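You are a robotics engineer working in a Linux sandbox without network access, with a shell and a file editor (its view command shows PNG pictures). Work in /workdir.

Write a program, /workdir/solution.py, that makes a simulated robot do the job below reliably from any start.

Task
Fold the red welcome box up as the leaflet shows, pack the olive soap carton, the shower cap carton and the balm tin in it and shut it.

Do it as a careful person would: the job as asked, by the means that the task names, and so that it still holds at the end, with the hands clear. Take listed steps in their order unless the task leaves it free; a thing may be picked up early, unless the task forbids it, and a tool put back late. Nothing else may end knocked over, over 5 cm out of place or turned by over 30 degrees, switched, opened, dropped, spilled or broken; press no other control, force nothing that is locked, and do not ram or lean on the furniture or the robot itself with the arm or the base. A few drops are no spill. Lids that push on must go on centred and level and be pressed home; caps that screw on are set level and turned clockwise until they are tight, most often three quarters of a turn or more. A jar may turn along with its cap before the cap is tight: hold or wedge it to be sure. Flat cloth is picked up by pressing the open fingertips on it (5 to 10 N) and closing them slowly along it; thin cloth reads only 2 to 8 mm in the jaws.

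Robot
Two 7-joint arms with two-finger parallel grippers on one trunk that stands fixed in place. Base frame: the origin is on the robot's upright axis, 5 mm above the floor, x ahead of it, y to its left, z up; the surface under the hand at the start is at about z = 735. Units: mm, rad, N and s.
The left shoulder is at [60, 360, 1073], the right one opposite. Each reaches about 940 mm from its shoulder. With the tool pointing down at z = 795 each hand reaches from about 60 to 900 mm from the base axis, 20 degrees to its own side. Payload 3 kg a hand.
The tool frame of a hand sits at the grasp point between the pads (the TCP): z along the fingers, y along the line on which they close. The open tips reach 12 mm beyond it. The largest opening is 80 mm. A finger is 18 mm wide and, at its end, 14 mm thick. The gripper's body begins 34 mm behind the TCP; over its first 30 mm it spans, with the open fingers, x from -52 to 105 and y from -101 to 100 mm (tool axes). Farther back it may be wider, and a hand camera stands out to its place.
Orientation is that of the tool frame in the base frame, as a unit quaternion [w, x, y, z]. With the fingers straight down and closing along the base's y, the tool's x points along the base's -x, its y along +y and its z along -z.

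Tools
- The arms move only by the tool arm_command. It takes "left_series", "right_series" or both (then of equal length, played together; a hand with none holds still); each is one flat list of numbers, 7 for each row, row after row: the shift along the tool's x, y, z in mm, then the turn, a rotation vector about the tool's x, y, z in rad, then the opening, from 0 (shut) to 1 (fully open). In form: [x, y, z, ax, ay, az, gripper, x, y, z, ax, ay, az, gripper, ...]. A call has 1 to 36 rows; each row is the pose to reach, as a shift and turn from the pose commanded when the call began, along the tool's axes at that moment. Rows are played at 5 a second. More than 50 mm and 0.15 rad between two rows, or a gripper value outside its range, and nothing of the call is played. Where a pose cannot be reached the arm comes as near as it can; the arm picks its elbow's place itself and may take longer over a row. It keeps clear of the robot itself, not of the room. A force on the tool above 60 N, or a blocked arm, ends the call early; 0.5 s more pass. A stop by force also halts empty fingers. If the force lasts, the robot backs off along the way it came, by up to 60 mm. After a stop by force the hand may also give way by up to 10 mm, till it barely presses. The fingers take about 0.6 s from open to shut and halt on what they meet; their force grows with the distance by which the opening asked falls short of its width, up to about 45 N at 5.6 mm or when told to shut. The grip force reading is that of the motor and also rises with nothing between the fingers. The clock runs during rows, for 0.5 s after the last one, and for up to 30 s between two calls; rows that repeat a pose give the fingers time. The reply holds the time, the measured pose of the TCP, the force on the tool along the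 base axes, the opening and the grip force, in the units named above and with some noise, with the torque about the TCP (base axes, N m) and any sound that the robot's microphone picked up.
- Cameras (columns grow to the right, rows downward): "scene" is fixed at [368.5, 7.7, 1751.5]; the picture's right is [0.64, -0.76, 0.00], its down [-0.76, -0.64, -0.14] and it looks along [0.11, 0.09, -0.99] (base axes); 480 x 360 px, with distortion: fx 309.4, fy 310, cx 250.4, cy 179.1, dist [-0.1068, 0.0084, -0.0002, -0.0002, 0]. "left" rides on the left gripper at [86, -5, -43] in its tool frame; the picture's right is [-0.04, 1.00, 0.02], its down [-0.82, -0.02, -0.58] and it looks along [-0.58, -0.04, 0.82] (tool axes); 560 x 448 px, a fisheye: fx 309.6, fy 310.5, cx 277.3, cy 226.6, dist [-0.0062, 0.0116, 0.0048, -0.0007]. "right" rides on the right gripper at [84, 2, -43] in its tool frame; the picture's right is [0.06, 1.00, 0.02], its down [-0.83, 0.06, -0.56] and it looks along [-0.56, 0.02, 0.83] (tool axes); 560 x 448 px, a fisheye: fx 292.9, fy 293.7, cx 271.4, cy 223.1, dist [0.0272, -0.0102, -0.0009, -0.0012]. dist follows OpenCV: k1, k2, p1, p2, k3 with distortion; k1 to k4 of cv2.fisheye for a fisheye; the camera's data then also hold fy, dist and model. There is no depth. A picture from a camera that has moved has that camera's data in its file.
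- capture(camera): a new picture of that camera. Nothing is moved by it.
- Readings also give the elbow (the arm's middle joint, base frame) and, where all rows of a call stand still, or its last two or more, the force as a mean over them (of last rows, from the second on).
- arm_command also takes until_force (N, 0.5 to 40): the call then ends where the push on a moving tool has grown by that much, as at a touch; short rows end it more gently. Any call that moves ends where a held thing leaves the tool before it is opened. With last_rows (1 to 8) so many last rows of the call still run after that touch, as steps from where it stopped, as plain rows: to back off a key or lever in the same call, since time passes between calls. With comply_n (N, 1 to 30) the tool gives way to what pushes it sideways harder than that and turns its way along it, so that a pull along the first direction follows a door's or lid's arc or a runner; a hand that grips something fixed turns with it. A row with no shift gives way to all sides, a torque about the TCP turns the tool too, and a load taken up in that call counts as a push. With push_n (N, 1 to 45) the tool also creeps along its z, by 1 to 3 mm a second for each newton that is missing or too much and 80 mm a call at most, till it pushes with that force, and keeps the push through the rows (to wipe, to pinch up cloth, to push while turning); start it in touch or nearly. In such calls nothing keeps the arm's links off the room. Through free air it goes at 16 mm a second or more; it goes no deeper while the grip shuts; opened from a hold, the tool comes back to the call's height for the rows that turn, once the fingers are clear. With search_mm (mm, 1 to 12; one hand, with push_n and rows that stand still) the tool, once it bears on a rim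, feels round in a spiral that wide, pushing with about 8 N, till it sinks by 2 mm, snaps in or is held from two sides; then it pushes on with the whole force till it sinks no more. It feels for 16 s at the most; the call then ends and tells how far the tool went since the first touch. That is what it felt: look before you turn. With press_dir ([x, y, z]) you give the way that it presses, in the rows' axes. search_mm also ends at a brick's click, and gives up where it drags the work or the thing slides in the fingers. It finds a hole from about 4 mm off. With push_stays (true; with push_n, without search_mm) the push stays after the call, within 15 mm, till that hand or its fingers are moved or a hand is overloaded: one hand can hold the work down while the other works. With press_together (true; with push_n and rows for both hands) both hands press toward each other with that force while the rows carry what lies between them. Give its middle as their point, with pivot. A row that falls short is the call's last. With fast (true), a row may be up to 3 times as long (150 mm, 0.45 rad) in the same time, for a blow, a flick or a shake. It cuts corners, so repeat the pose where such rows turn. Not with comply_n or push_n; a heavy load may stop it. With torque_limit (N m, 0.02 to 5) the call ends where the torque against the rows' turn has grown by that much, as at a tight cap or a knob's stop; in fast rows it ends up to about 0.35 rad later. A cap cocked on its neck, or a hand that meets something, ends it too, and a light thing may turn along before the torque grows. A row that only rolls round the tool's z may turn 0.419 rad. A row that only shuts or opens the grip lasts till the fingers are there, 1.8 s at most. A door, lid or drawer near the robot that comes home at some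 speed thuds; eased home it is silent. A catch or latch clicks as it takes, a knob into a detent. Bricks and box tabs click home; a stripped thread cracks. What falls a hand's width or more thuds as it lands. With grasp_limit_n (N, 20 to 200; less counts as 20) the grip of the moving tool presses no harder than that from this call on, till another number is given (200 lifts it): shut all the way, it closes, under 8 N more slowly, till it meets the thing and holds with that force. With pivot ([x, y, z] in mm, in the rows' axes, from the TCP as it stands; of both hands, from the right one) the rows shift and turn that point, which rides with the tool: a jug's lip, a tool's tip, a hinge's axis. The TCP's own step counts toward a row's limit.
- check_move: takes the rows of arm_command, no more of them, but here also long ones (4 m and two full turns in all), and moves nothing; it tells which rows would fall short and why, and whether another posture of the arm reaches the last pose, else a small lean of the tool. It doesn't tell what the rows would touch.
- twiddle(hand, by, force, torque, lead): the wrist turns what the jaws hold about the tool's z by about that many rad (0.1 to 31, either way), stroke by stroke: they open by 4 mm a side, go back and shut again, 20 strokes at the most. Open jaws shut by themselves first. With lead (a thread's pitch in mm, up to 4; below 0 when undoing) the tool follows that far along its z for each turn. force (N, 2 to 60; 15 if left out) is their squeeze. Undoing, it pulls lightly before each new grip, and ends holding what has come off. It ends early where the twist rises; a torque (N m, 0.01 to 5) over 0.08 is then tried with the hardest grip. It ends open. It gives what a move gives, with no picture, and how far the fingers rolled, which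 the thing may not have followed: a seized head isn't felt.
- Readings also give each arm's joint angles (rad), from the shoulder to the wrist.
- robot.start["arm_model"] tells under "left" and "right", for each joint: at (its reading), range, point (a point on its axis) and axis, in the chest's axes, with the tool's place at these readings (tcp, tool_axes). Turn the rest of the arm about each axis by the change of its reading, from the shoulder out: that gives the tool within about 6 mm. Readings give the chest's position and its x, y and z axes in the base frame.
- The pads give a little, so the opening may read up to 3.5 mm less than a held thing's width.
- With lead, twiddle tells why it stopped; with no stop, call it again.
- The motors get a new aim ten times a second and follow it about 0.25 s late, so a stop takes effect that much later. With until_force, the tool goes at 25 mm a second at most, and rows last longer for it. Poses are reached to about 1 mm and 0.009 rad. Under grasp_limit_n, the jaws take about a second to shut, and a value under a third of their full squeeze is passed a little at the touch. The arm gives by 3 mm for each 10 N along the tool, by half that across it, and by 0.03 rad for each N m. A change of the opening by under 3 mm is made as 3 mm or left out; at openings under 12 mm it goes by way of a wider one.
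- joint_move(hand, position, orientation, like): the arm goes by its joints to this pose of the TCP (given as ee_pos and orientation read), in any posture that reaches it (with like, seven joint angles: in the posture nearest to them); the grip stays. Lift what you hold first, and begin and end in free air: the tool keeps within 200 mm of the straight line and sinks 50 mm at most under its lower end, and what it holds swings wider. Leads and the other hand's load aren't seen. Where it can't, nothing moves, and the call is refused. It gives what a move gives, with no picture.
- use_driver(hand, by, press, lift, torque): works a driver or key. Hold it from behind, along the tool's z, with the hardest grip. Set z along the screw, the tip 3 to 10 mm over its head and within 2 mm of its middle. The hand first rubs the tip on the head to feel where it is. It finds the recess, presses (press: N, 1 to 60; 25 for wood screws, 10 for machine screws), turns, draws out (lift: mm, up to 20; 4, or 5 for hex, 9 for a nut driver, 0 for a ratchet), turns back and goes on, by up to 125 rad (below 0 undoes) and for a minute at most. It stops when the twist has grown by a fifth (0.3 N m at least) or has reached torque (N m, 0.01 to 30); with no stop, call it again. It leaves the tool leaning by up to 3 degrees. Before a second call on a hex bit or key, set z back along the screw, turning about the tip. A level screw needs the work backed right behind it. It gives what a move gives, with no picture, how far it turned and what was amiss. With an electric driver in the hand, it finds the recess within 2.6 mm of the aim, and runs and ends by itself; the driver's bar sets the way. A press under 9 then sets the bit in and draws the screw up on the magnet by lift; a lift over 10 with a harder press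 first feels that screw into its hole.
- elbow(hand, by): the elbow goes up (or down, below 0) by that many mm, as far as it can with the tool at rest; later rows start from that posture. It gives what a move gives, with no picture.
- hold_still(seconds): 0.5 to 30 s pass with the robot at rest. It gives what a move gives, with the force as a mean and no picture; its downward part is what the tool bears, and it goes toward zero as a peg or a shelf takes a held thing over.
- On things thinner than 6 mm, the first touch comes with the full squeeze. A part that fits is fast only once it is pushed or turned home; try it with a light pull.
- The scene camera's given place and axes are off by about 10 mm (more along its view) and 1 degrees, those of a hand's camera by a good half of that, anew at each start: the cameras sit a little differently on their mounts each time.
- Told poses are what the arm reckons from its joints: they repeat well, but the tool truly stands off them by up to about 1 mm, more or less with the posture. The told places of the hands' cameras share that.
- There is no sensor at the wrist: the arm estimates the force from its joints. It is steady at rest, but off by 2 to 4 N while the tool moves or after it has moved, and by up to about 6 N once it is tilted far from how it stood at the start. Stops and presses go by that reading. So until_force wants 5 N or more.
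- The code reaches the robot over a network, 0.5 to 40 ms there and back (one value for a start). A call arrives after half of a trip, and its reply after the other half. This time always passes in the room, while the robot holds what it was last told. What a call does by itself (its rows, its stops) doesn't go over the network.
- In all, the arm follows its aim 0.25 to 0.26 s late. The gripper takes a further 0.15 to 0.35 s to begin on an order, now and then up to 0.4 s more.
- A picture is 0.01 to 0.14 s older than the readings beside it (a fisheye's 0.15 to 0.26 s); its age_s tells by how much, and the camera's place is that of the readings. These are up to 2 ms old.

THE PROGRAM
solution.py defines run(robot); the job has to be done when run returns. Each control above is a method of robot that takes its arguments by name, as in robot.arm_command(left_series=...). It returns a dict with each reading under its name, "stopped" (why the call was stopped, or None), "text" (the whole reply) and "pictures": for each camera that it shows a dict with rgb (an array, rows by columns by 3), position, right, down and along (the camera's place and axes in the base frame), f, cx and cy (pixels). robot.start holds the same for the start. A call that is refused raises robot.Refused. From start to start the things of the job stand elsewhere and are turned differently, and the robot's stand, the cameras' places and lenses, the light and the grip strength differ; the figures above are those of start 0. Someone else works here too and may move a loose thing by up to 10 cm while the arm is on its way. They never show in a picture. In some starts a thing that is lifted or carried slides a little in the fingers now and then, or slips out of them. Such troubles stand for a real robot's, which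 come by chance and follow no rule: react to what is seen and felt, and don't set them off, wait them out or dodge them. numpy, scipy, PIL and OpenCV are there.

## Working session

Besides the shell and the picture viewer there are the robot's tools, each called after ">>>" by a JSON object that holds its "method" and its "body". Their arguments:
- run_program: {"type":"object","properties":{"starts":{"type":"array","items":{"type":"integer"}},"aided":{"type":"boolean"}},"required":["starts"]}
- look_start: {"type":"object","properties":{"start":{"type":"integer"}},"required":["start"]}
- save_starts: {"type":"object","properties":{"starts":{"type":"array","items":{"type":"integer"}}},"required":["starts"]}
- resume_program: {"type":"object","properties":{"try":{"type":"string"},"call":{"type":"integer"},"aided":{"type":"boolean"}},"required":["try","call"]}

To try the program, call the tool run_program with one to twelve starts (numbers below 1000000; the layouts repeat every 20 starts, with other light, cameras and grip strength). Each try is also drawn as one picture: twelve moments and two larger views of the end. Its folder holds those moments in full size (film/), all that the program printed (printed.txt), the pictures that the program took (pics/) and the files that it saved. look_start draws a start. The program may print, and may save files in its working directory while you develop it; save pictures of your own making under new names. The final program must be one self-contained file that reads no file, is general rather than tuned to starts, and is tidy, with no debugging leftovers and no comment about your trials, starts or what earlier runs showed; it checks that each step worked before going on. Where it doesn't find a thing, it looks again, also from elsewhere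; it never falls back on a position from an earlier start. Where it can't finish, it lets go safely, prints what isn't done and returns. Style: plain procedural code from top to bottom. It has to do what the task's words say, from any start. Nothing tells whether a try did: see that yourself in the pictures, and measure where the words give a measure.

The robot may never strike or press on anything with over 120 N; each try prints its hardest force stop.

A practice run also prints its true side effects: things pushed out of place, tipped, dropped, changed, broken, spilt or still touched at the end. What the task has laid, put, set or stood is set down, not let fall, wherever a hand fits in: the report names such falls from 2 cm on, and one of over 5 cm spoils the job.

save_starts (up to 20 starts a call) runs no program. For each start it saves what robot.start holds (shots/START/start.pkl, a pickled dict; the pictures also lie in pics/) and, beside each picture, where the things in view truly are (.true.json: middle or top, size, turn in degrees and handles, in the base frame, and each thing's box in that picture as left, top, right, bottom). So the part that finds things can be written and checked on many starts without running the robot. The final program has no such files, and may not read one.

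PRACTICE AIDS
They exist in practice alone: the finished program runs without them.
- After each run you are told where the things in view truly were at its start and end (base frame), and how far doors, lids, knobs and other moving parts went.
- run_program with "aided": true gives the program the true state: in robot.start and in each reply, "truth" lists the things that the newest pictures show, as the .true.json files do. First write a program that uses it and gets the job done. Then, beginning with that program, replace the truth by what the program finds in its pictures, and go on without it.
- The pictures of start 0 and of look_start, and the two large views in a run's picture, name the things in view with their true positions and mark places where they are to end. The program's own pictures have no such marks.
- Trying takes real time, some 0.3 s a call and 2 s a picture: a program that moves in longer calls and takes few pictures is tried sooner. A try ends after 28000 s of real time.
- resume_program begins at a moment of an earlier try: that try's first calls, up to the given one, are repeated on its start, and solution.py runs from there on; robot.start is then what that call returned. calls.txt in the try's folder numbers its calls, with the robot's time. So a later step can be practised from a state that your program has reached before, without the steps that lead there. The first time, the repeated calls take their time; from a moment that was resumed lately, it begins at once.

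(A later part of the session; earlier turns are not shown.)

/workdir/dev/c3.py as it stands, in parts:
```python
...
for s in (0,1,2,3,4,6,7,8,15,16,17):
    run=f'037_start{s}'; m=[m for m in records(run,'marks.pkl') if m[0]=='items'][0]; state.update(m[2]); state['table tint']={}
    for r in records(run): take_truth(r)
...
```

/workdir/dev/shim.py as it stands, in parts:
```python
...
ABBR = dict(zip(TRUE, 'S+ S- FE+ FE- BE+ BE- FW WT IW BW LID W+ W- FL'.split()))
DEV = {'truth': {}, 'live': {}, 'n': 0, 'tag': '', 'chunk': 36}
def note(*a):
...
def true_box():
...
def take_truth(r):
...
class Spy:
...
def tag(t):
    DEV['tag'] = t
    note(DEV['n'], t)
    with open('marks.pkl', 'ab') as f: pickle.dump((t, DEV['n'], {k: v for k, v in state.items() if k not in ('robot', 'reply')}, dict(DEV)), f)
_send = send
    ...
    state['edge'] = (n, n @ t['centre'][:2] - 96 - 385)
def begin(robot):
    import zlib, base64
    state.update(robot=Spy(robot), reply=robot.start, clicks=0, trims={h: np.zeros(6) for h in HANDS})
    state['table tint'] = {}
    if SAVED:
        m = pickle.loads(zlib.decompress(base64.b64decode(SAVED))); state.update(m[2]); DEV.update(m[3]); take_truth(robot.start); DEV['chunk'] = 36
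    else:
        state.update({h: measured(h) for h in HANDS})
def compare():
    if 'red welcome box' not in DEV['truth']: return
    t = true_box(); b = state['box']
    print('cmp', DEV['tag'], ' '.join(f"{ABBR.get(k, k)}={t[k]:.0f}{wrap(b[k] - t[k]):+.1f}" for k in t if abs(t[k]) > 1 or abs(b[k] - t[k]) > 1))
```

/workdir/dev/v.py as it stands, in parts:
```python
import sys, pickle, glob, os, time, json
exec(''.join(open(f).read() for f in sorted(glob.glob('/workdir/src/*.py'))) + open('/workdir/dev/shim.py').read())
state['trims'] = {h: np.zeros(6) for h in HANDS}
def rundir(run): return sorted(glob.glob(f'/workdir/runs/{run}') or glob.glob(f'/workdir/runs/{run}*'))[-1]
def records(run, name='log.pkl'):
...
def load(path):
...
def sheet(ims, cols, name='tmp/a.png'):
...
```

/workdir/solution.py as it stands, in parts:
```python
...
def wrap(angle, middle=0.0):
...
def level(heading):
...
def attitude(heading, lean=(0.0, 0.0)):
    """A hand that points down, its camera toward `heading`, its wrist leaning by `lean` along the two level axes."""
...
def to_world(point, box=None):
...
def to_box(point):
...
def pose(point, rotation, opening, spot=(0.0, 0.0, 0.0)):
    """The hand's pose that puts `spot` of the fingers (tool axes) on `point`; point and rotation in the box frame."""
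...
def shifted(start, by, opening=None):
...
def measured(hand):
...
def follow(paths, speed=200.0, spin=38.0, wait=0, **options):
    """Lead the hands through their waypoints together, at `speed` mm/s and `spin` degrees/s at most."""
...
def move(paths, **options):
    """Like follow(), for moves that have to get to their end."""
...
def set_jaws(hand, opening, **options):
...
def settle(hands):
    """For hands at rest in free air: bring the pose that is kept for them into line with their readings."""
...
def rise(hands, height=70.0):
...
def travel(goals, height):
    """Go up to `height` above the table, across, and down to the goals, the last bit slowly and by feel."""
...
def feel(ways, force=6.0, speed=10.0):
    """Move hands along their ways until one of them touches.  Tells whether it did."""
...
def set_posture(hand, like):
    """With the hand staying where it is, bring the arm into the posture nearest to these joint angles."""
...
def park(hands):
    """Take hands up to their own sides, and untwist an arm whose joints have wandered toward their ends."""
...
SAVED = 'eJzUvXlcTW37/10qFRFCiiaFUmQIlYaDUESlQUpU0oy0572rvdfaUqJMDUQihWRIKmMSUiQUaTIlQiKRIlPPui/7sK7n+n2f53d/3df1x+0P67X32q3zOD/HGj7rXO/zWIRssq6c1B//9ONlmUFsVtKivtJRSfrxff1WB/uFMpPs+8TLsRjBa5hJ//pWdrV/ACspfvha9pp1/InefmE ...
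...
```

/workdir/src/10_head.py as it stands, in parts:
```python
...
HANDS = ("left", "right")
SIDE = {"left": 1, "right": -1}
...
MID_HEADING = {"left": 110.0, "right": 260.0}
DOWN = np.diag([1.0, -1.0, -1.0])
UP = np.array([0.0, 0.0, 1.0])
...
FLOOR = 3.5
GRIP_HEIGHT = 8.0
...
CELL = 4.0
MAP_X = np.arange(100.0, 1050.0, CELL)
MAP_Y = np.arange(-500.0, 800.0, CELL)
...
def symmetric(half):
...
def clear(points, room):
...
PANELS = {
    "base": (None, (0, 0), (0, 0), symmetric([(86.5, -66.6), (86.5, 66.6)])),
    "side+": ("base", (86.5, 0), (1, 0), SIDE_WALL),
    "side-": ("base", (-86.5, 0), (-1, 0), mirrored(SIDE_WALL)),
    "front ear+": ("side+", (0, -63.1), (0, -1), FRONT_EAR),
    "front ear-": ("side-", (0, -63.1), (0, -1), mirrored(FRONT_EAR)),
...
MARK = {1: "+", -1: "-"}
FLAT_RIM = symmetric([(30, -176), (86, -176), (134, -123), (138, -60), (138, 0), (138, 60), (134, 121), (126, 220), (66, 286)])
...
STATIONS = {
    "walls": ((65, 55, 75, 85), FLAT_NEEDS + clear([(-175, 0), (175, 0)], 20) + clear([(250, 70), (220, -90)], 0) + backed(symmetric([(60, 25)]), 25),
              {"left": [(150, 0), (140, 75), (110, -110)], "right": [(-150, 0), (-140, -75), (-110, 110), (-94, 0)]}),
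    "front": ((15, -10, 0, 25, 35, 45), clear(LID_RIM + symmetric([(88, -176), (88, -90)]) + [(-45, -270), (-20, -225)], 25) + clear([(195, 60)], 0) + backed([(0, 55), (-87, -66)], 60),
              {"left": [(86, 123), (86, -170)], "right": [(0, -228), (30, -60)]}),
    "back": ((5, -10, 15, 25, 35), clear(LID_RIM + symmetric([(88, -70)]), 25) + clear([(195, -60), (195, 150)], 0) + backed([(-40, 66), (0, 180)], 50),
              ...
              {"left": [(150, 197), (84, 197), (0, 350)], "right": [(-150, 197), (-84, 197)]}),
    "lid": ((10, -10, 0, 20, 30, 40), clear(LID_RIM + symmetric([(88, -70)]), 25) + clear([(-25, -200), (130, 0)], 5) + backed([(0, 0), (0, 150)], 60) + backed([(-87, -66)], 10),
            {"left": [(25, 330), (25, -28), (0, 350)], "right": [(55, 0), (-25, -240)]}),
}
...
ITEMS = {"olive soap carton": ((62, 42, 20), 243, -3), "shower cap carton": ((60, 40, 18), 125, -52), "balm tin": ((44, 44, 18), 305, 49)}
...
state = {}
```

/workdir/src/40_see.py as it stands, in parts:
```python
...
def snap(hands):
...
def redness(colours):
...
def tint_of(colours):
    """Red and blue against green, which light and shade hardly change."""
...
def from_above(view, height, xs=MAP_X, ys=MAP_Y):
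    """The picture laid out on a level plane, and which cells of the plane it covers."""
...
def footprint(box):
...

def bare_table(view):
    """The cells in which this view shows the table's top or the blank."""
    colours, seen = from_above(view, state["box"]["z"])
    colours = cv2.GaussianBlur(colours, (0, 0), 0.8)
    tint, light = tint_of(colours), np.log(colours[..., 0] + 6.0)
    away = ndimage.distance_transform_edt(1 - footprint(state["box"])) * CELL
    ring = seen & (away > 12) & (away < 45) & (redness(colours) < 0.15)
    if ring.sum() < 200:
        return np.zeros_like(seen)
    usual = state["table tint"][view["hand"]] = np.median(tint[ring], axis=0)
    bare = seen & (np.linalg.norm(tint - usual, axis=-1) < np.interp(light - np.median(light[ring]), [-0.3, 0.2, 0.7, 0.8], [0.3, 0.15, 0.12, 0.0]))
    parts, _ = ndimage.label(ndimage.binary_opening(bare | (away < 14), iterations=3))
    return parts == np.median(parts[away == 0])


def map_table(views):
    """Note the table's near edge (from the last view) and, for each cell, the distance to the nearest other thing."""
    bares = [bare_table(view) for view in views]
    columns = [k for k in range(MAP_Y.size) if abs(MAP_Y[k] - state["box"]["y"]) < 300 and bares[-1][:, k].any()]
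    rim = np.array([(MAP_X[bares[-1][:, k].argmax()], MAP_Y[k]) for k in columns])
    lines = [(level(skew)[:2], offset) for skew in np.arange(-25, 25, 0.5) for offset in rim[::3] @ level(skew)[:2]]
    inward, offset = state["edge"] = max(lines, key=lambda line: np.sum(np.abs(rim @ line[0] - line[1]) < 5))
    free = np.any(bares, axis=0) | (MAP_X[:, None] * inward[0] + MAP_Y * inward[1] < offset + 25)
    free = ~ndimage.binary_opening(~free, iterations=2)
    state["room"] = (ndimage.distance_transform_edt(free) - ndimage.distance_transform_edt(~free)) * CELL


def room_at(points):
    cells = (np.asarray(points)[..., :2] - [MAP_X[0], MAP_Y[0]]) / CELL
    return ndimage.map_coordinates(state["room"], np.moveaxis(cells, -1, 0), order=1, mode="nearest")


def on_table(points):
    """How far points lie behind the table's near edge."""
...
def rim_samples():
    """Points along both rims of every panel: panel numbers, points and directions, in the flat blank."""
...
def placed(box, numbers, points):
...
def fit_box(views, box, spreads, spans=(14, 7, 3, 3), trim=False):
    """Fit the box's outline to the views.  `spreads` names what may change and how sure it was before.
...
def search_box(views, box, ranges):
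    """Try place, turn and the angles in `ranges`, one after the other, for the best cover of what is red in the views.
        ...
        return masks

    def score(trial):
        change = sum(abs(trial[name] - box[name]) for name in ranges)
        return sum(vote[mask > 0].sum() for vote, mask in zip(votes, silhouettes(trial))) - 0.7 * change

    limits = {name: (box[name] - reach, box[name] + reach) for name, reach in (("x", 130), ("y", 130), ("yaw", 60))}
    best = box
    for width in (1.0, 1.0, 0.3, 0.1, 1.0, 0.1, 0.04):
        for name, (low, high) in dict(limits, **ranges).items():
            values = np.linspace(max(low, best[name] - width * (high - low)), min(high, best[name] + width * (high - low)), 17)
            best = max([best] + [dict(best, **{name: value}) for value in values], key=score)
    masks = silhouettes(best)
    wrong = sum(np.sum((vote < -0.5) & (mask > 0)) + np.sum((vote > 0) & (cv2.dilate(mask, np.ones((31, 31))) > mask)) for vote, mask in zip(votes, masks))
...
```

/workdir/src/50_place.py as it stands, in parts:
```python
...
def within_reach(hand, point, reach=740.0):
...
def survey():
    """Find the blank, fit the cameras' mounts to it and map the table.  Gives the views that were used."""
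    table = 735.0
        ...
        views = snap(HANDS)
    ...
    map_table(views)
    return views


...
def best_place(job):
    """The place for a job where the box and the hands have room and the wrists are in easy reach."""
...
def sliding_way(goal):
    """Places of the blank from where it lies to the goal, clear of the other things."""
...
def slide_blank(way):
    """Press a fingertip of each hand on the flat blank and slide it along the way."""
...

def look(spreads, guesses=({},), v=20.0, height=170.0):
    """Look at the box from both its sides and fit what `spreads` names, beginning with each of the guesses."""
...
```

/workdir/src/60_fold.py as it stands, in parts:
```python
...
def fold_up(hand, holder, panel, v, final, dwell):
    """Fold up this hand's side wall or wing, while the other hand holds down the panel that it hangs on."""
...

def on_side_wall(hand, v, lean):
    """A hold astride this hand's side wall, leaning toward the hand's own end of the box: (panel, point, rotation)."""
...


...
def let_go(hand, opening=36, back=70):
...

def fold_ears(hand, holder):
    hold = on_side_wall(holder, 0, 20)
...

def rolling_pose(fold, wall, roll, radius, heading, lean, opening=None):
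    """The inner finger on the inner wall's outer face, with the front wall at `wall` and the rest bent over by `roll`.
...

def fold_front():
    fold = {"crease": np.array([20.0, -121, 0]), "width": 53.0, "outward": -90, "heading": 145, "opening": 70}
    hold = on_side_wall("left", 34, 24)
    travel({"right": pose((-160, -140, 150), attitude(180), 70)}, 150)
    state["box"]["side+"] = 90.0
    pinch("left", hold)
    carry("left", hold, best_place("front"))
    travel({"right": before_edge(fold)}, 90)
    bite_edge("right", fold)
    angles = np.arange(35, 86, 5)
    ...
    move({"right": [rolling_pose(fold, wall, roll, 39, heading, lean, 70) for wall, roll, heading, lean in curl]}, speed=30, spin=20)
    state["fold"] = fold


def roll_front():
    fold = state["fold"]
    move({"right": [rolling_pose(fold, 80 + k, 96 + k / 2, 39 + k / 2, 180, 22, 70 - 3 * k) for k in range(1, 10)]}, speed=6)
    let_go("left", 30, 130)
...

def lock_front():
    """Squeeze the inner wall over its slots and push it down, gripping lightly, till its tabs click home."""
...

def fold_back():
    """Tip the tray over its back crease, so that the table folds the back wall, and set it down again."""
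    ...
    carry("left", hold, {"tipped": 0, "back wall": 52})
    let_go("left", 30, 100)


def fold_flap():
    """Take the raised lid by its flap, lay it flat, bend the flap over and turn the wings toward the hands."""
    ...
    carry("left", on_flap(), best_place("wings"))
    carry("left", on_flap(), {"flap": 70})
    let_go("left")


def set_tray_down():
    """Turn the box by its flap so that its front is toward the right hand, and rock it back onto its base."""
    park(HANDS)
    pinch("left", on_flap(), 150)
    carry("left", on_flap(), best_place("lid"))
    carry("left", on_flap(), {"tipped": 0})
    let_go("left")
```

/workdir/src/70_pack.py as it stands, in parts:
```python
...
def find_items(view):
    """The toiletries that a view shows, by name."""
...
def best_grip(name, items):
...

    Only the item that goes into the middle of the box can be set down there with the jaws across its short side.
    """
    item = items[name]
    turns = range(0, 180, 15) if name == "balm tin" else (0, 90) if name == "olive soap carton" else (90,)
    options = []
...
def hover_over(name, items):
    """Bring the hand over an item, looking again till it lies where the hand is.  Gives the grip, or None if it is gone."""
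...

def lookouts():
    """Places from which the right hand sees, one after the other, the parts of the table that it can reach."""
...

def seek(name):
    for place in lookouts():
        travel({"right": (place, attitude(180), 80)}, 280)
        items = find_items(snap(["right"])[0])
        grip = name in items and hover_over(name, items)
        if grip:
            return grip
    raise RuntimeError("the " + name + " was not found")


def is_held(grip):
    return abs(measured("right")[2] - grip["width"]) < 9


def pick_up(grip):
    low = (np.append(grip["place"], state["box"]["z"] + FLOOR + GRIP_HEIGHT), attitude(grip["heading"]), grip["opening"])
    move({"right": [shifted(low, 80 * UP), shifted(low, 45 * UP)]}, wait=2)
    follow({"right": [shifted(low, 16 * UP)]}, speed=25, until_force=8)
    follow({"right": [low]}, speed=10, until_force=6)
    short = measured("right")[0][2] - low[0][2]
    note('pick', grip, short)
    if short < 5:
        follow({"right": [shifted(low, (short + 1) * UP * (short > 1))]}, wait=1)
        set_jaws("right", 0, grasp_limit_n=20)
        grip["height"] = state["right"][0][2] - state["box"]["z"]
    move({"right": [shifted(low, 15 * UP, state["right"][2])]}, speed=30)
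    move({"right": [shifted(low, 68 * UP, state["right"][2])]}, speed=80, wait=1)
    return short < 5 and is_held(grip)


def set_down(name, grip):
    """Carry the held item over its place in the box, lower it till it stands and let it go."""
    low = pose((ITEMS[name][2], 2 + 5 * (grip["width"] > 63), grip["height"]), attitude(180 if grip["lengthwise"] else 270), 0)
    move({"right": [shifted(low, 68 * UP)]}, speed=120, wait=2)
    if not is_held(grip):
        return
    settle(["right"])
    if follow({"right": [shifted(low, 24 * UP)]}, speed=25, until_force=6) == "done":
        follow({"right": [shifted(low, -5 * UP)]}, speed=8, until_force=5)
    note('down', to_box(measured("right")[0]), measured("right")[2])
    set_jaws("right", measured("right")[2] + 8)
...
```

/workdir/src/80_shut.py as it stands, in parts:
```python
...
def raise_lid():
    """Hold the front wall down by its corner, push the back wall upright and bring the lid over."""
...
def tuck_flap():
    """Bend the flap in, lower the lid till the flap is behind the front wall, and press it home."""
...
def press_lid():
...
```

```bash
cd /workdir && python3 - <<'E'
s=open('src/40_see.py').read()
s=s.replace("(1.0, 1.0, 0.3, 0.1, 1.0, 0.1, 0.04)","(1.0, 1.0, 0.5, 0.3, 0.2, 0.1, 0.1, 1.0, 0.1, 0.05, 0.05, 0.03)")
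open('src/40_see.py','w').write(s)

s=open('src/50_place.py').read()
a=s.index("def look(")
s=s[:a]+'''def look(ranges, v=50.0):
    """Look at the box from both hands' sides and fit its place and the angles named in `ranges`."""
    box = state["box"]
    height = max(170.0, placed(box, *rim_samples()[:2])[:, 2].max() - box["z"] + 70)
    heading = np.clip(wrap(box["yaw"] + 10, 60), 45, 85)
    headings = {"left": heading, "right": heading + 170}
    travel({hand: (within_reach(hand, to_world((0, v, height)) + 150 * level(headings[hand])), attitude(headings[hand]), 80) for hand in HANDS}, height)
    views = snap(HANDS)
    rough, wrong = search_box(views, box, ranges)
    spreads = dict({"x": 20, "y": 20, "yaw": 8}, **{name: 8 for name in ranges})
    fits = [fit_box(views, guess, spreads) for guess in (box, rough)]
    state["box"], share = fits[0] if fits[0][1] > fits[1][1] - 0.03 else fits[1]
    seen(views, box, ranges, rough, wrong, fits)
    return share


def lay_out():
    """Slide the flat blank to where both hands can work on its sides."""
    goal = best_place("walls")
    for _ in range(6):
        box = state["box"]
        angle = abs(goal["yaw"] - box["yaw"])
        if angle < 7 and np.hypot(goal["x"] - box["x"], goal["y"] - box["y"]) < 15:
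            return True
        way = sliding_way(goal)
        slide_blank(way[:len(way) // 2 + 1] if angle > 75 else way)
        look({})
    return False


'''
open('src/50_place.py','w').write(s)

s=open('src/70_pack.py').read()
s=s.replace('''(0, 90) if name == "olive soap carton" else (90,)''','''(0, 90) if name == "olive soap carton" and not state["packed"] else (90,)''')
s=s.replace("Only the item that goes into the middle of the box can","Only the item that goes into the middle of the empty box can")
a=s.index("def lookouts")
s=s[:a]+'''def seek(name):
    """Look for an item from one place after the other and end above it.  Gives the grip for it."""
    for x, y in ((450, -120), (540, -90), (430, 40), (540, 60)):
        travel({"right": (np.array([x, y, state["box"]["z"] + 280]), attitude(180, (8, 0)), 80)}, 280)
        set_posture("right", ELBOW_TUCKED_IN)
        items = find_items(snap(["right"])[0])
        grip = name in items and hover_over(name, items)
        if grip:
            return grip
    raise RuntimeError("the " + name + " was not found")


def is_held(grip):
    return abs(measured("right")[2] - grip["width"]) < 9


def pick_up(grip):
    low = (np.append(grip["place"], state["box"]["z"] + FLOOR + GRIP_HEIGHT), attitude(grip["heading"]), grip["opening"])
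    move({"right": [shifted(low, 80 * UP), shifted(low, 50 * UP)]}, wait=2)
    if follow({"right": [shifted(low, 18 * UP)]}, speed=25, until_force=8) != "done" or feel({"right": -18 * UP}):
        move({"right": [shifted(state["right"], 1.5 * UP)]}, wait=1)
    grip["height"] = measured("right")[0][2] - state["box"]["z"]
    note('pick', {k: np.round(v, 1).tolist() for k, v in grip.items() if k != 'lengthwise'})
    deep_enough = grip["height"] < FLOOR + GRIP_HEIGHT + 5
    if deep_enough:
        set_jaws("right", 0, grasp_limit_n=20)
    if not is_held(grip):
        set_jaws("right", 80)
    move({"right": [shifted(low, 15 * UP, state["right"][2])]}, speed=30)
    move({"right": [shifted(low, 64 * UP, state["right"][2])]}, speed=80, wait=1)
    return deep_enough and is_held(grip)


def set_down(name, grip):
    """Carry the held item over its place in the box, lower it till it stands and let it go.  Tells whether it got there."""
    low = pose((ITEMS[name][2], 2 + 5 * (grip["width"] > 63), grip["height"]), attitude(180 if grip["lengthwise"] else 270), 0)
    move({"right": [shifted(low, 64 * UP)]}, speed=120, wait=2)
    if not is_held(grip):
        return False
    settle(["right"])
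    if follow({"right": [shifted(low, 26 * UP)]}, speed=25, until_force=7) == "done":
        feel({"right": -30 * UP}, speed=8)
    arrived = is_held(grip) and measured("right")[0][2] - low[0][2] < 9
    note('down', to_box(measured("right")[0]), measured("right")[2])
    set_jaws("right", min(80, measured("right")[2] + 8))
    rise(["right"], 100)
    return arrived


def pack():
    """Pack the items in their order; one that a neighbour leaves no room to grip waits till the others are in."""
    park(HANDS)
    waiting = [name for name in ITEMS if name not in state["packed"]]
    put_off = []
    for _ in range(8):
        name = waiting[0]
        tag('pack ' + name[:4])
        grip = seek(name)
        if grip["room"] < 1 and name not in put_off:
            put_off.append(name)
            waiting.append(waiting.pop(0))
        elif pick_up(grip) and set_down(name, grip):
            state["packed"].append(waiting.pop(0))
        if not waiting:
            break
    look({"back wall": (0, 70)}, 80)
    return not waiting


'''
open('src/70_pack.py','w').write(s)

s=open('src/10_head.py').read()
s=s.replace("DOWN = np","ELBOW_TUCKED_IN = [1.1, -0.1, -0.6, 2.3, 0.0, 0.9, 0.5]\nDOWN = np")
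s=s.replace("clear([(-25, -200), (130, 0)], 5)","clear([(-86, -180), (130, 0)], 5)").replace('''{"left": [(25, 330), (25, -28), (0, 350)], "right": [(55, 0), (-25, -240)]}''','''{"left": [(-28, 400), (-28, 50), (0, 350)], "right": [(55, 0), (-86, -220)]}''')
open('src/10_head.py','w').write(s)

s=open('src/60_fold.py').read()
s=s.replace('''def on_side_wall(''','''def fold_sides():
    for hand, holder in (HANDS, HANDS[::-1]):
        if state["box"]["side" + MARK[SIDE[hand]]] < 68:
            fold_up(hand, holder, "side", 0, 138, 10)
    look({"side+": (0, 100), "side-": (0, 100)})
    return min(state["box"]["side+"], state["box"]["side-"]) >= 68


def on_side_wall(''')
s=s.replace("def fold_ears(hand, holder):","def fold_ears_of(hand, holder):")
s=s.replace('''def rolling_pose(''','''def fold_ears():
    ears = [name for name in PANELS if "ear" in name]
    for hand, holder in (HANDS[::-1], HANDS):
        if min(state["box"][name] for name in ears if name.endswith(MARK[SIDE[hand]])) < 45:
            fold_ears_of(hand, holder)
    look({name: (0, 100) for name in ears + ["side+", "side-"]}, 20)
    return min(state["box"][name] for name in ears) >= 45


def rolling_pose(''')
s=s.replace("def fold_front():","def lift_front():").replace('''    state["fold"] = fold
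''','''    return fold
''').replace('''def roll_front():
    fold = state["fold"]
''','''def roll_front(fold):
''').replace("def lock_front():","def lock_front(fold):").replace('state["fold"]','fold')
s=s.replace('''def fold_back():''','''def fold_front():
    fold = lift_front()
    roll_front(fold)
    lock_front(fold)
    look({"front wall": (0, 90)}, 20)
    return state["clicks"] > 0 and state["box"]["front wall"] > 80


def fold_back():''')
s=s.replace('''    let_go("left", 30, 100)
''','''    let_go("left", 30, 100)
    look({"back wall": (0, 70)}, 80)
    return state["box"]["back wall"] > 25
''')
s=s.replace('''{"flap": 70})
    let_go("left")
''','''{"flap": 70})
    let_go("left")
    look({"back wall": (0, 70), "tipped": (0, 70), "flap": (0, 100)}, 150)
    return state["box"]["flap"] > 45 and abs(state["box"]["back wall"] - state["box"]["tipped"]) < 6


def fold_wings():
    for hand, holder in (HANDS, HANDS[::-1]):
        if state["box"]["wing" + MARK[SIDE[hand]]] < 82:
            fold_up(hand, holder, "wing", 197, 162, 5)
    look({"back wall": (0, 70), "tipped": (0, 70), "flap": (0, 100), "wing+": (0, 115), "wing-": (0, 115)}, 150)
    return min(state["box"]["wing+"], state["box"]["wing-"]) >= 82
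''')
s=s.replace('''{"tipped": 0})
    let_go("left")
''','''{"tipped": 0})
    let_go("left")
    look({"back wall": (0, 70), "tipped": (0, 70), "flap": (0, 100)}, 80)
    upright = state["box"]["tipped"] < 5
    if upright:
        state["box"].update({"back wall": state["box"]["back wall"] - state["box"]["tipped"], "tipped": 0.0})
    return upright
''')
open('src/60_fold.py','w').write(s)

s=open('src/80_shut.py').read()
s=s.rstrip()+'''


def shut():
    raise_lid()
    tuck_flap()
    press_lid()
    look({"back wall": (0, 92), "lid": (0, 96)}, 0)
    return state["box"]["back wall"] > 80 and state["box"]["back wall"] + state["box"]["lid"] > 174


'''
open('src/80_shut.py','w').write(s)

open('src/90_run.py','w').write('''# ---------------------------------------------------------------- the job

def back_off():
    """Set down what is carried, let go of everything and take the hands up."""
    if state["right"][2] == 0 and measured("right")[2] > 15:
        feel({"right": (state["box"]["z"] + 5 - state["right"][0][2]) * UP})
    for hand in HANDS[::-1]:
        state[hand] = measured(hand)
        set_jaws(hand, min(80, max(30, measured(hand)[2] + 8)))
        lift = max(0.0, state["box"]["z"] + 200 - state[hand][0][2])
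        away = shifted(state[hand], -min(lift, 50) * state[hand][1][:, 2])
        follow({hand: [away, shifted(away, max(0.0, lift - 50) * UP)]}, speed=80, wait=1)
    settle(HANDS)


def try_step(what, step):
    """Do a step, which tells whether it has worked, up to three times."""
    for attempt in range(3):
        tag(step.__name__ + '+' * attempt)
        try:
            if step():
                return True
            print("Not yet done:", what)
        except RuntimeError as trouble:
            print("Not yet done:", what, "-", trouble)
            failed()
            back_off()
            look({})
        failed()
    return False


def run(robot):
    state.update({"robot": robot, "reply": robot.start, "clicks": 0, "packed": [], "table tint": {}, "trims": {hand: np.zeros(6) for hand in HANDS}})
    state.update({hand: measured(hand) for hand in HANDS})
    steps = [("find the flat box", survey), ("turn it to the hands", lay_out), ("fold up the sides", fold_sides), ("fold in the ears", fold_ears),
             ("fold and lock the front wall", fold_front), ("crease the back wall", fold_back), ("fold the lid's flap", fold_flap),
             ("fold the lid's wings", fold_wings), ("stand the box on its base", set_tray_down), ("pack the toiletries", pack), ("shut the lid", shut)]
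    steps = begin(robot, steps)
    while steps and try_step(*steps[0]):
        steps.pop(0)
    if steps:
        print("Left undone:", ", ".join(what for what, _ in steps))
    tag('end')
''')
s=open('src/50_place.py').read()
s=s.replace("  Gives the views that were used.","").replace("    return views\n","    return share > 0.6\n")
open('src/50_place.py','w').write(s)

s=open('dev/shim.py').read()
a=s.index("def begin(robot)"); b=s.index("def compare")
s=s[:a]+'''def begin(robot, steps):
    import zlib, base64
    state.update(robot=Spy(robot))
    if SAVED:
        m = pickle.loads(zlib.decompress(base64.b64decode(SAVED))); state.update(m[2]); DEV.update(m[3]); take_truth(robot.start); DEV['chunk'] = 36; DEV['fails'] = 0
        steps = steps[[s.__name__ for _, s in steps].index(m[0].strip('+').split()[0]):]
    DEV.update(OPTIONS)
    if 'until' in OPTIONS: steps = steps[:[s.__name__ for _, s in steps].index(OPTIONS['until']) + 1]
    return steps
def failed():
    import traceback
    note(traceback.format_exc(limit=-4)); DEV['fails'] = DEV.get('fails', 0) + 1
    if DEV['fails'] > OPTIONS.get('tolerate', 0): raise SystemExit
def seen(views, box, ranges, rough, wrong, fits):
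    t = true_box() if 'red welcome box' in DEV['truth'] else state['box']
    with open('looks.pkl', 'ab') as f: pickle.dump((DEV['tag'], [dict(v, rgb=v['rgb'].astype(np.uint8)) for v in views], box, ranges, t, state['trims']), f)
    note('look', DEV['tag'], f'wrong {wrong:.3f} share {fits[0][1]:.2f} {fits[1][1]:.2f}', ' '.join(f"{ABBR.get(k, k)}={t[k]:.0f}({wrap(box[k] - t[k]):+.0f},{wrap(state['box'][k] - t[k]):+.0f})".replace('(+0,+0)', '').replace('-0', '0').replace('+0', '0') for k in ['x', 'y', 'yaw'] + list(ranges)))
'''+s[b:]
open('dev/shim.py','w').write(s)
open('dev/build.py','w').write('''"""build.py [OPTIONS [RUN TAG]]: solution.py from src + shim, with the state at TAG of RUN."""
import sys, glob, pickle, base64, zlib
src = ''.join(open(f).read() for f in sorted(glob.glob('/workdir/src/*.py')))
src += '\\n' + open('/workdir/dev/shim.py').read(); saved = None
if len(sys.argv) > 2:
    sys.path.insert(0, '/workdir/dev'); from show import records
    m = [m for m in records(sys.argv[2], 'marks.pkl') if m[0] == sys.argv[3]][0]
    saved = base64.b64encode(zlib.compress(pickle.dumps(m))).decode(); print('resume at call', m[1])
src += f'\\nSAVED = {saved!r}\\nOPTIONS = dict({sys.argv[1] if len(sys.argv) > 1 else ""})\\n'
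open('/workdir/solution.py', 'w').write(src); compile(src, 'solution.py', 'exec')
''')
E
cat > dev/p1.py <<'E'
import sys; sys.path.insert(0,'dev')
from v import *
out=[]; note=lambda *a: N.append(a)
for s in (0,1,2,3,4,5,6,7,8,15,16,17):
    run=f'037_start{s}'; m=[m for m in records(run,'marks.pkl') if m[0]=='items'][0]; state.update(m[2]); N=[]
    cells=np.stack(np.meshgrid(MAP_X,MAP_Y,indexing='ij'),-1)
    im=np.zeros(state['room'].shape+(3,),np.uint8); im[state['room']>0]=(90,110,90); im[on_table(cells)<0]=(40,40,40); im=cv2.resize(im,None,fx=2,fy=2,interpolation=0)
    for job,col in zip(STATIONS,((0,0,255),(0,255,255),(0,255,0),(255,100,0),(255,255,255))):
        g=best_place(job); b=dict(state['box'],**g)
        P=to_world(np.pad(np.array(FLAT_RIM if job=='walls' else symmetric([(88,-176 if job=='front' else -68),(88,117),(126,220),(66,286)])),((0,0),(0,1))),b)
        cv2.polylines(im,[np.round((P[:,1::-1]-[MAP_Y[0],MAP_X[0]])/2).astype(np.int32)],1,col)
    print(s,' '.join(f"{n[1]}({n[2][1]:.0f},{n[2][2]:.0f},{n[2][3]})c{n[2][0]:.0f}" for n in N))
    im=im[::-1,::-1][20:420,50:600].copy(); cv2.putText(im,str(s),(5,20),0,0.7,(0,255,255),2); out.append(cv2.resize(im,None,fx=.8,fy=.8,interpolation=cv2.INTER_AREA))
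sheet(out,4)
E
python3 dev/p1.py; python3 dev/build.py
```

```text
0 
1 
2 
3 
4 
5 
6 
7 
8 
15 
16 
17 
```

View /workdir/tmp/a.png

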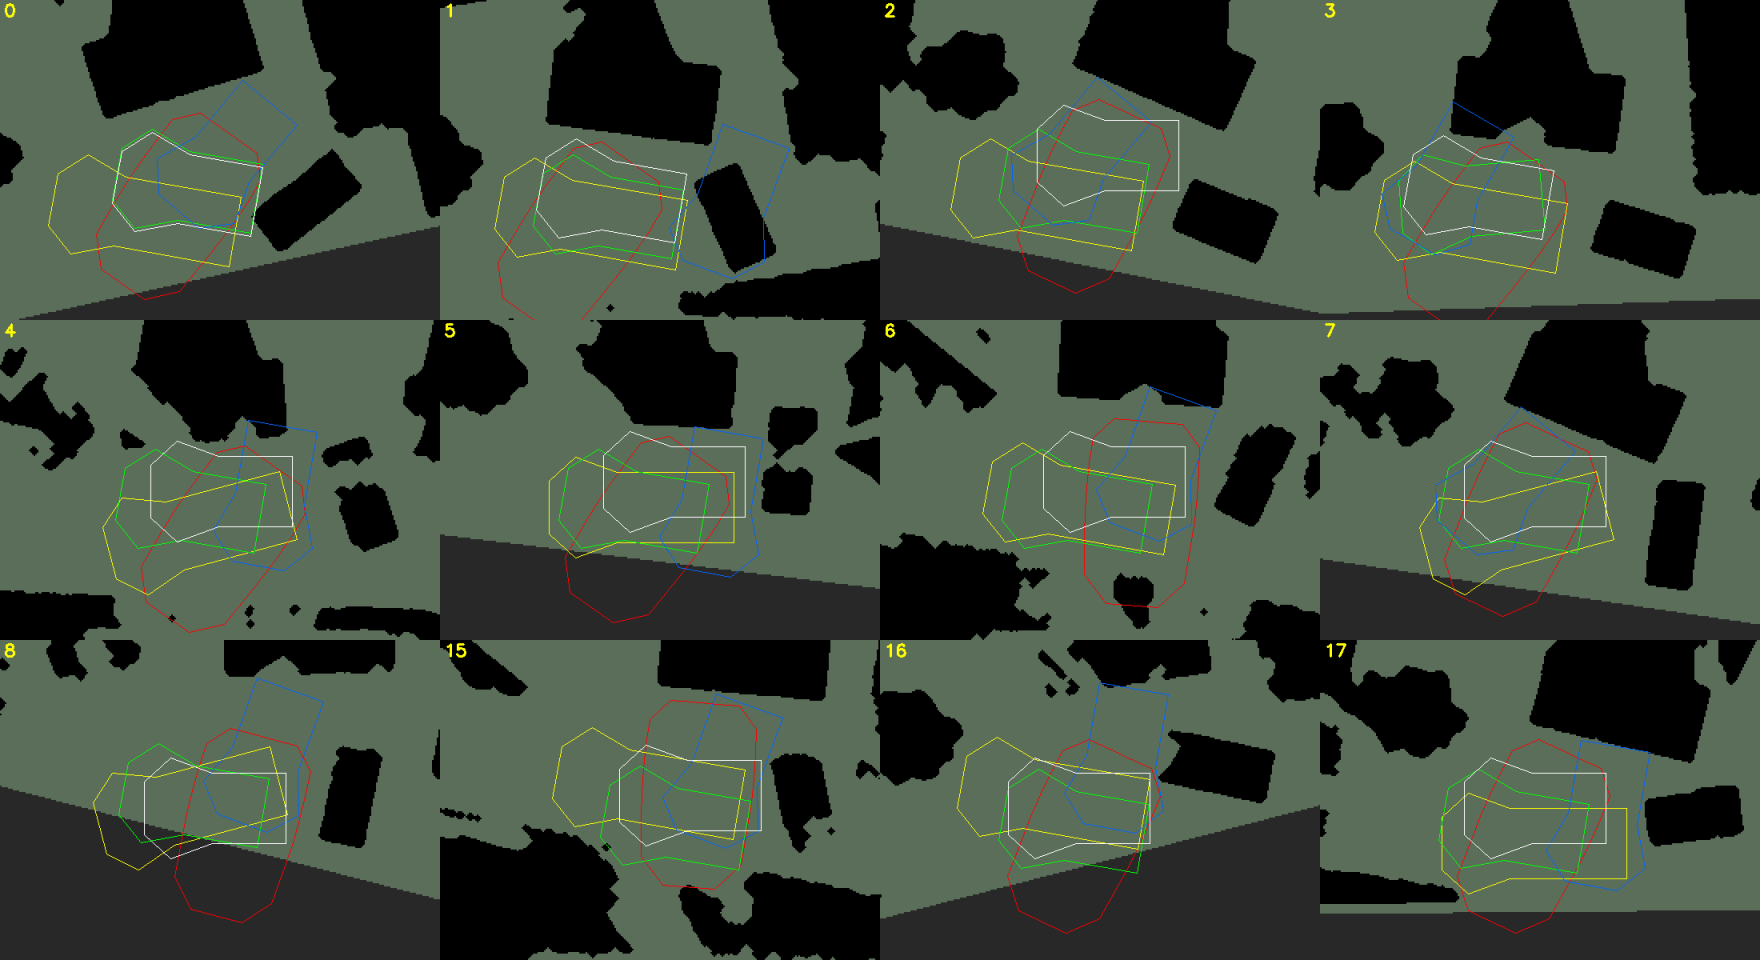

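```bash
cd /workdir && cat > dev/p2.py <<'E'
import sys; sys.path.insert(0,'dev')
from v import *
out=[]
for s,k in eval(sys.argv[1]):
    run=f'037_start{s}'; m=[m for m in records(run,'marks.pkl') if m[0]=='items'][0]; state.update(m[2]); state['table tint']={}
    P=[p for p in sorted(glob.glob(rundir(run)+'/pics/*.png')) if '/000_' not in p][:8]; v=load(P[k]); b=bare_table(v)
    c,seen=from_above(v,state['box']['z']); t=tint_of(cv2.GaussianBlur(c,(0,0),.8))-state['table tint'][v['hand']]
    g=lambda x:cv2.applyColorMap(np.clip(x*255,0,255).astype(np.uint8),cv2.COLORMAP_TURBO)
    out+=[i[::-1,::-1] for i in (np.clip(c[:,:,::-1]*1.4,0,255).astype(np.uint8),g(t[...,0]*2+.3),g(-t[...,1]*2+.3),g(b*.5))]
sheet(out,4)
E
python3 dev/p2.py "[(1,7),(4,7),(6,7),(15,7),(17,7),(5,6)]"
```

```text
(no output)
```

View /workdir/tmp/a.png

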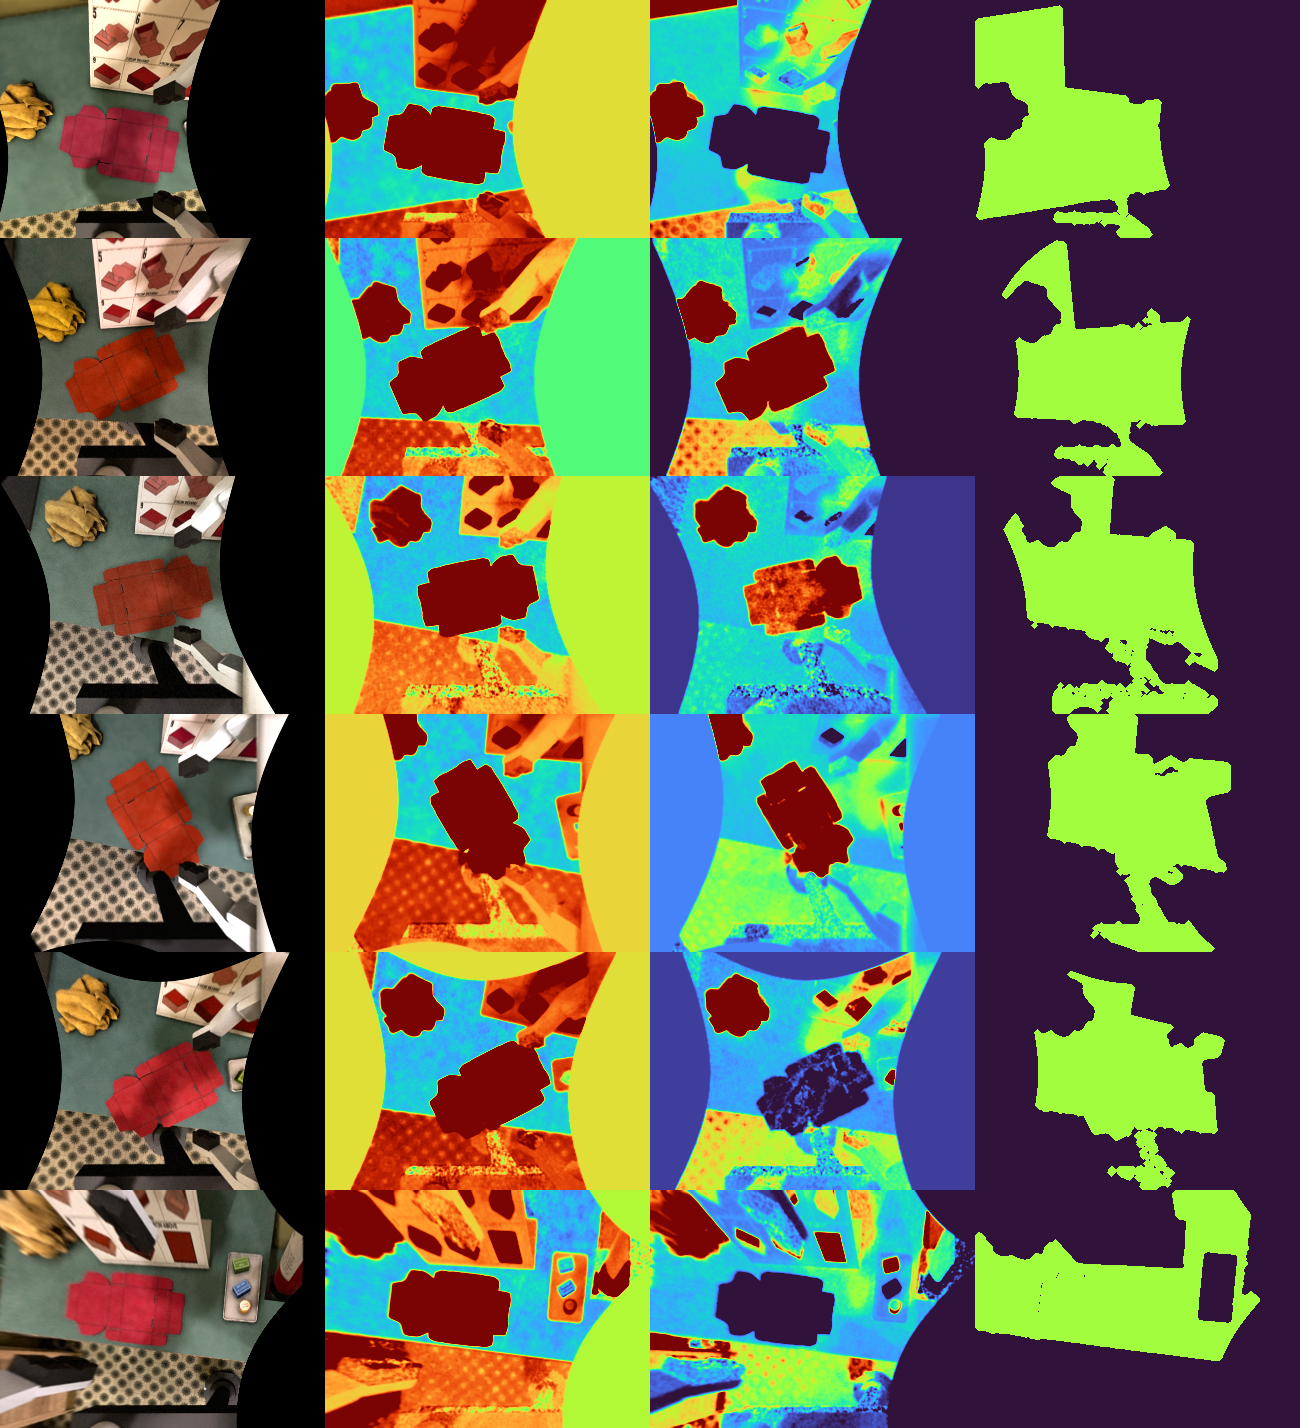

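```bash
cd /workdir && python3 - <<'E'
s=open('src/40_see.py').read()
a=s.index("def bare_table"); b=s.index("def room_at")
s=s[:a]+'''def bare_table(view):
    """The cells in which this view shows the table's top, whose tint it learns from the cells around the blank."""
    colours, seen = from_above(view, state["box"]["z"])
    colours = cv2.GaussianBlur(colours, (0, 0), 0.8)
    tint, light = tint_of(colours), colours[..., 1]
    away = ndimage.distance_transform_edt(1 - footprint(state["box"])) * CELL
    ring = seen & (away > 12) & (away < 60) & (redness(colours) < 0.15)
    if ring.sum() < 400:
        return np.zeros_like(seen)
    ring &= tint[..., 0] < np.percentile(tint[ring][:, 0], 20) + 0.08
    usual = state["table tint"][view["hand"]] = np.median(tint[ring], axis=0)
    alike = seen & np.all(np.abs(tint - usual) < [0.1, 0.3], axis=-1) & (light > 0.2 * np.median(light[ring]))
    return ndimage.binary_opening(alike, iterations=2)


def map_table(views):
    """Note the table's near edge and, for each cell, the distance to the nearest thing other than the blank."""
    box = state["box"]
    blank = ndimage.binary_dilation(footprint(box), iterations=3)
    parts, _ = ndimage.label(np.any([bare_table(view) for view in views], axis=0) | blank)
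    free = parts == np.median(parts[blank])
    cells = np.stack(np.meshgrid(MAP_X, MAP_Y, indexing="ij"), axis=-1)
    rim = cells[free & ~np.roll(free, 1, axis=0) & ~blank & (np.abs(cells[..., 1] - box["y"]) < 450)]
    lines = [(level(skew)[:2], offset) for skew in np.arange(-25, 25, 0.5) for offset in level(skew) @ to_world((0, 40, 0)) - np.arange(40, 350, 2)]
    state["edge"] = max(lines, key=lambda line: np.sum(np.abs(rim @ line[0] - line[1]) < 4))
    free = ~ndimage.binary_opening(~free & (on_table(cells) > 15), iterations=2)
    state["room"] = (ndimage.distance_transform_edt(free) - ndimage.distance_transform_edt(~free)) * CELL


'''+s[b:]
open('src/40_see.py','w').write(s)
s=open('dev/p1.py').read()
s=s.replace("out=[]; note=lambda *a: N.append(a)","import v as V\nout=[]; V.note=lambda *a: N.append(a)")
s=s.replace("; N=[]\n","; N=[]; state['table tint']={}\n    map_table([load(p) for p in sorted(glob.glob(rundir(run)+'/pics/*.png')) if '/000_' not in p][:8])\n")
open('dev/p1.py','w').write(s)
E
python3 dev/p1.py
```

```text
0 walls(526,244,55)c64 front(462,292,-10)c143 back(518,124,-10)c70 wings(694,68,50)c641 lid(510,124,-10)c284
1 walls(454,308,55)c264 front(446,268,-10)c111 back(462,172,-10)c247 wings(686,-84,80)c1844 lid(502,164,-10)c298
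2 walls(566,148,65)c27 front(502,228,-10)c90 back(526,108,-10)c66 wings(710,140,50)c566 lid(550,132,-10)c195
3 walls(446,324,55)c340 front(438,268,-10)c117 back(438,108,-10)c318 wings(646,324,60)c2459 lid(518,204,-10)c338
4 walls(486,124,55)c144 front(494,148,15)c38 back(486,92,-10)c98 wings(630,4,80)c1072 lid(542,100,0)c213
5 walls(518,180,55)c61 front(550,148,0)c81 back(526,108,-10)c66 wings(662,4,80)c614 lid(598,-4,0)c105
6 walls(566,148,65)c27 front(510,164,15)c42 back(526,108,-10)c66 wings(718,-44,80)c127 lid(598,4,0)c106
7 walls(558,188,65)c36 front(502,164,15)c43 back(526,108,-10)c66 wings(678,164,50)c934 lid(582,60,0)c131
8 walls(614,108,75)c88 front(606,156,25)c561 back(598,116,-10)c183 wings(814,12,70)c37 lid(582,36,0)c127
15 walls(590,132,65)c40 front(590,156,15)c285 back(566,100,-10)c105 wings(782,-44,70)c31 lid(606,20,0)c106
16 walls(566,188,65)c32 front(606,204,0)c334 back(534,108,-10)c67 wings(790,100,80)c173 lid(582,108,0)c184
17 walls(566,156,65)c28 front(510,156,0)c44 back(526,108,-10)c66 wings(678,-20,80)c376 lid(590,60,0)c130
```

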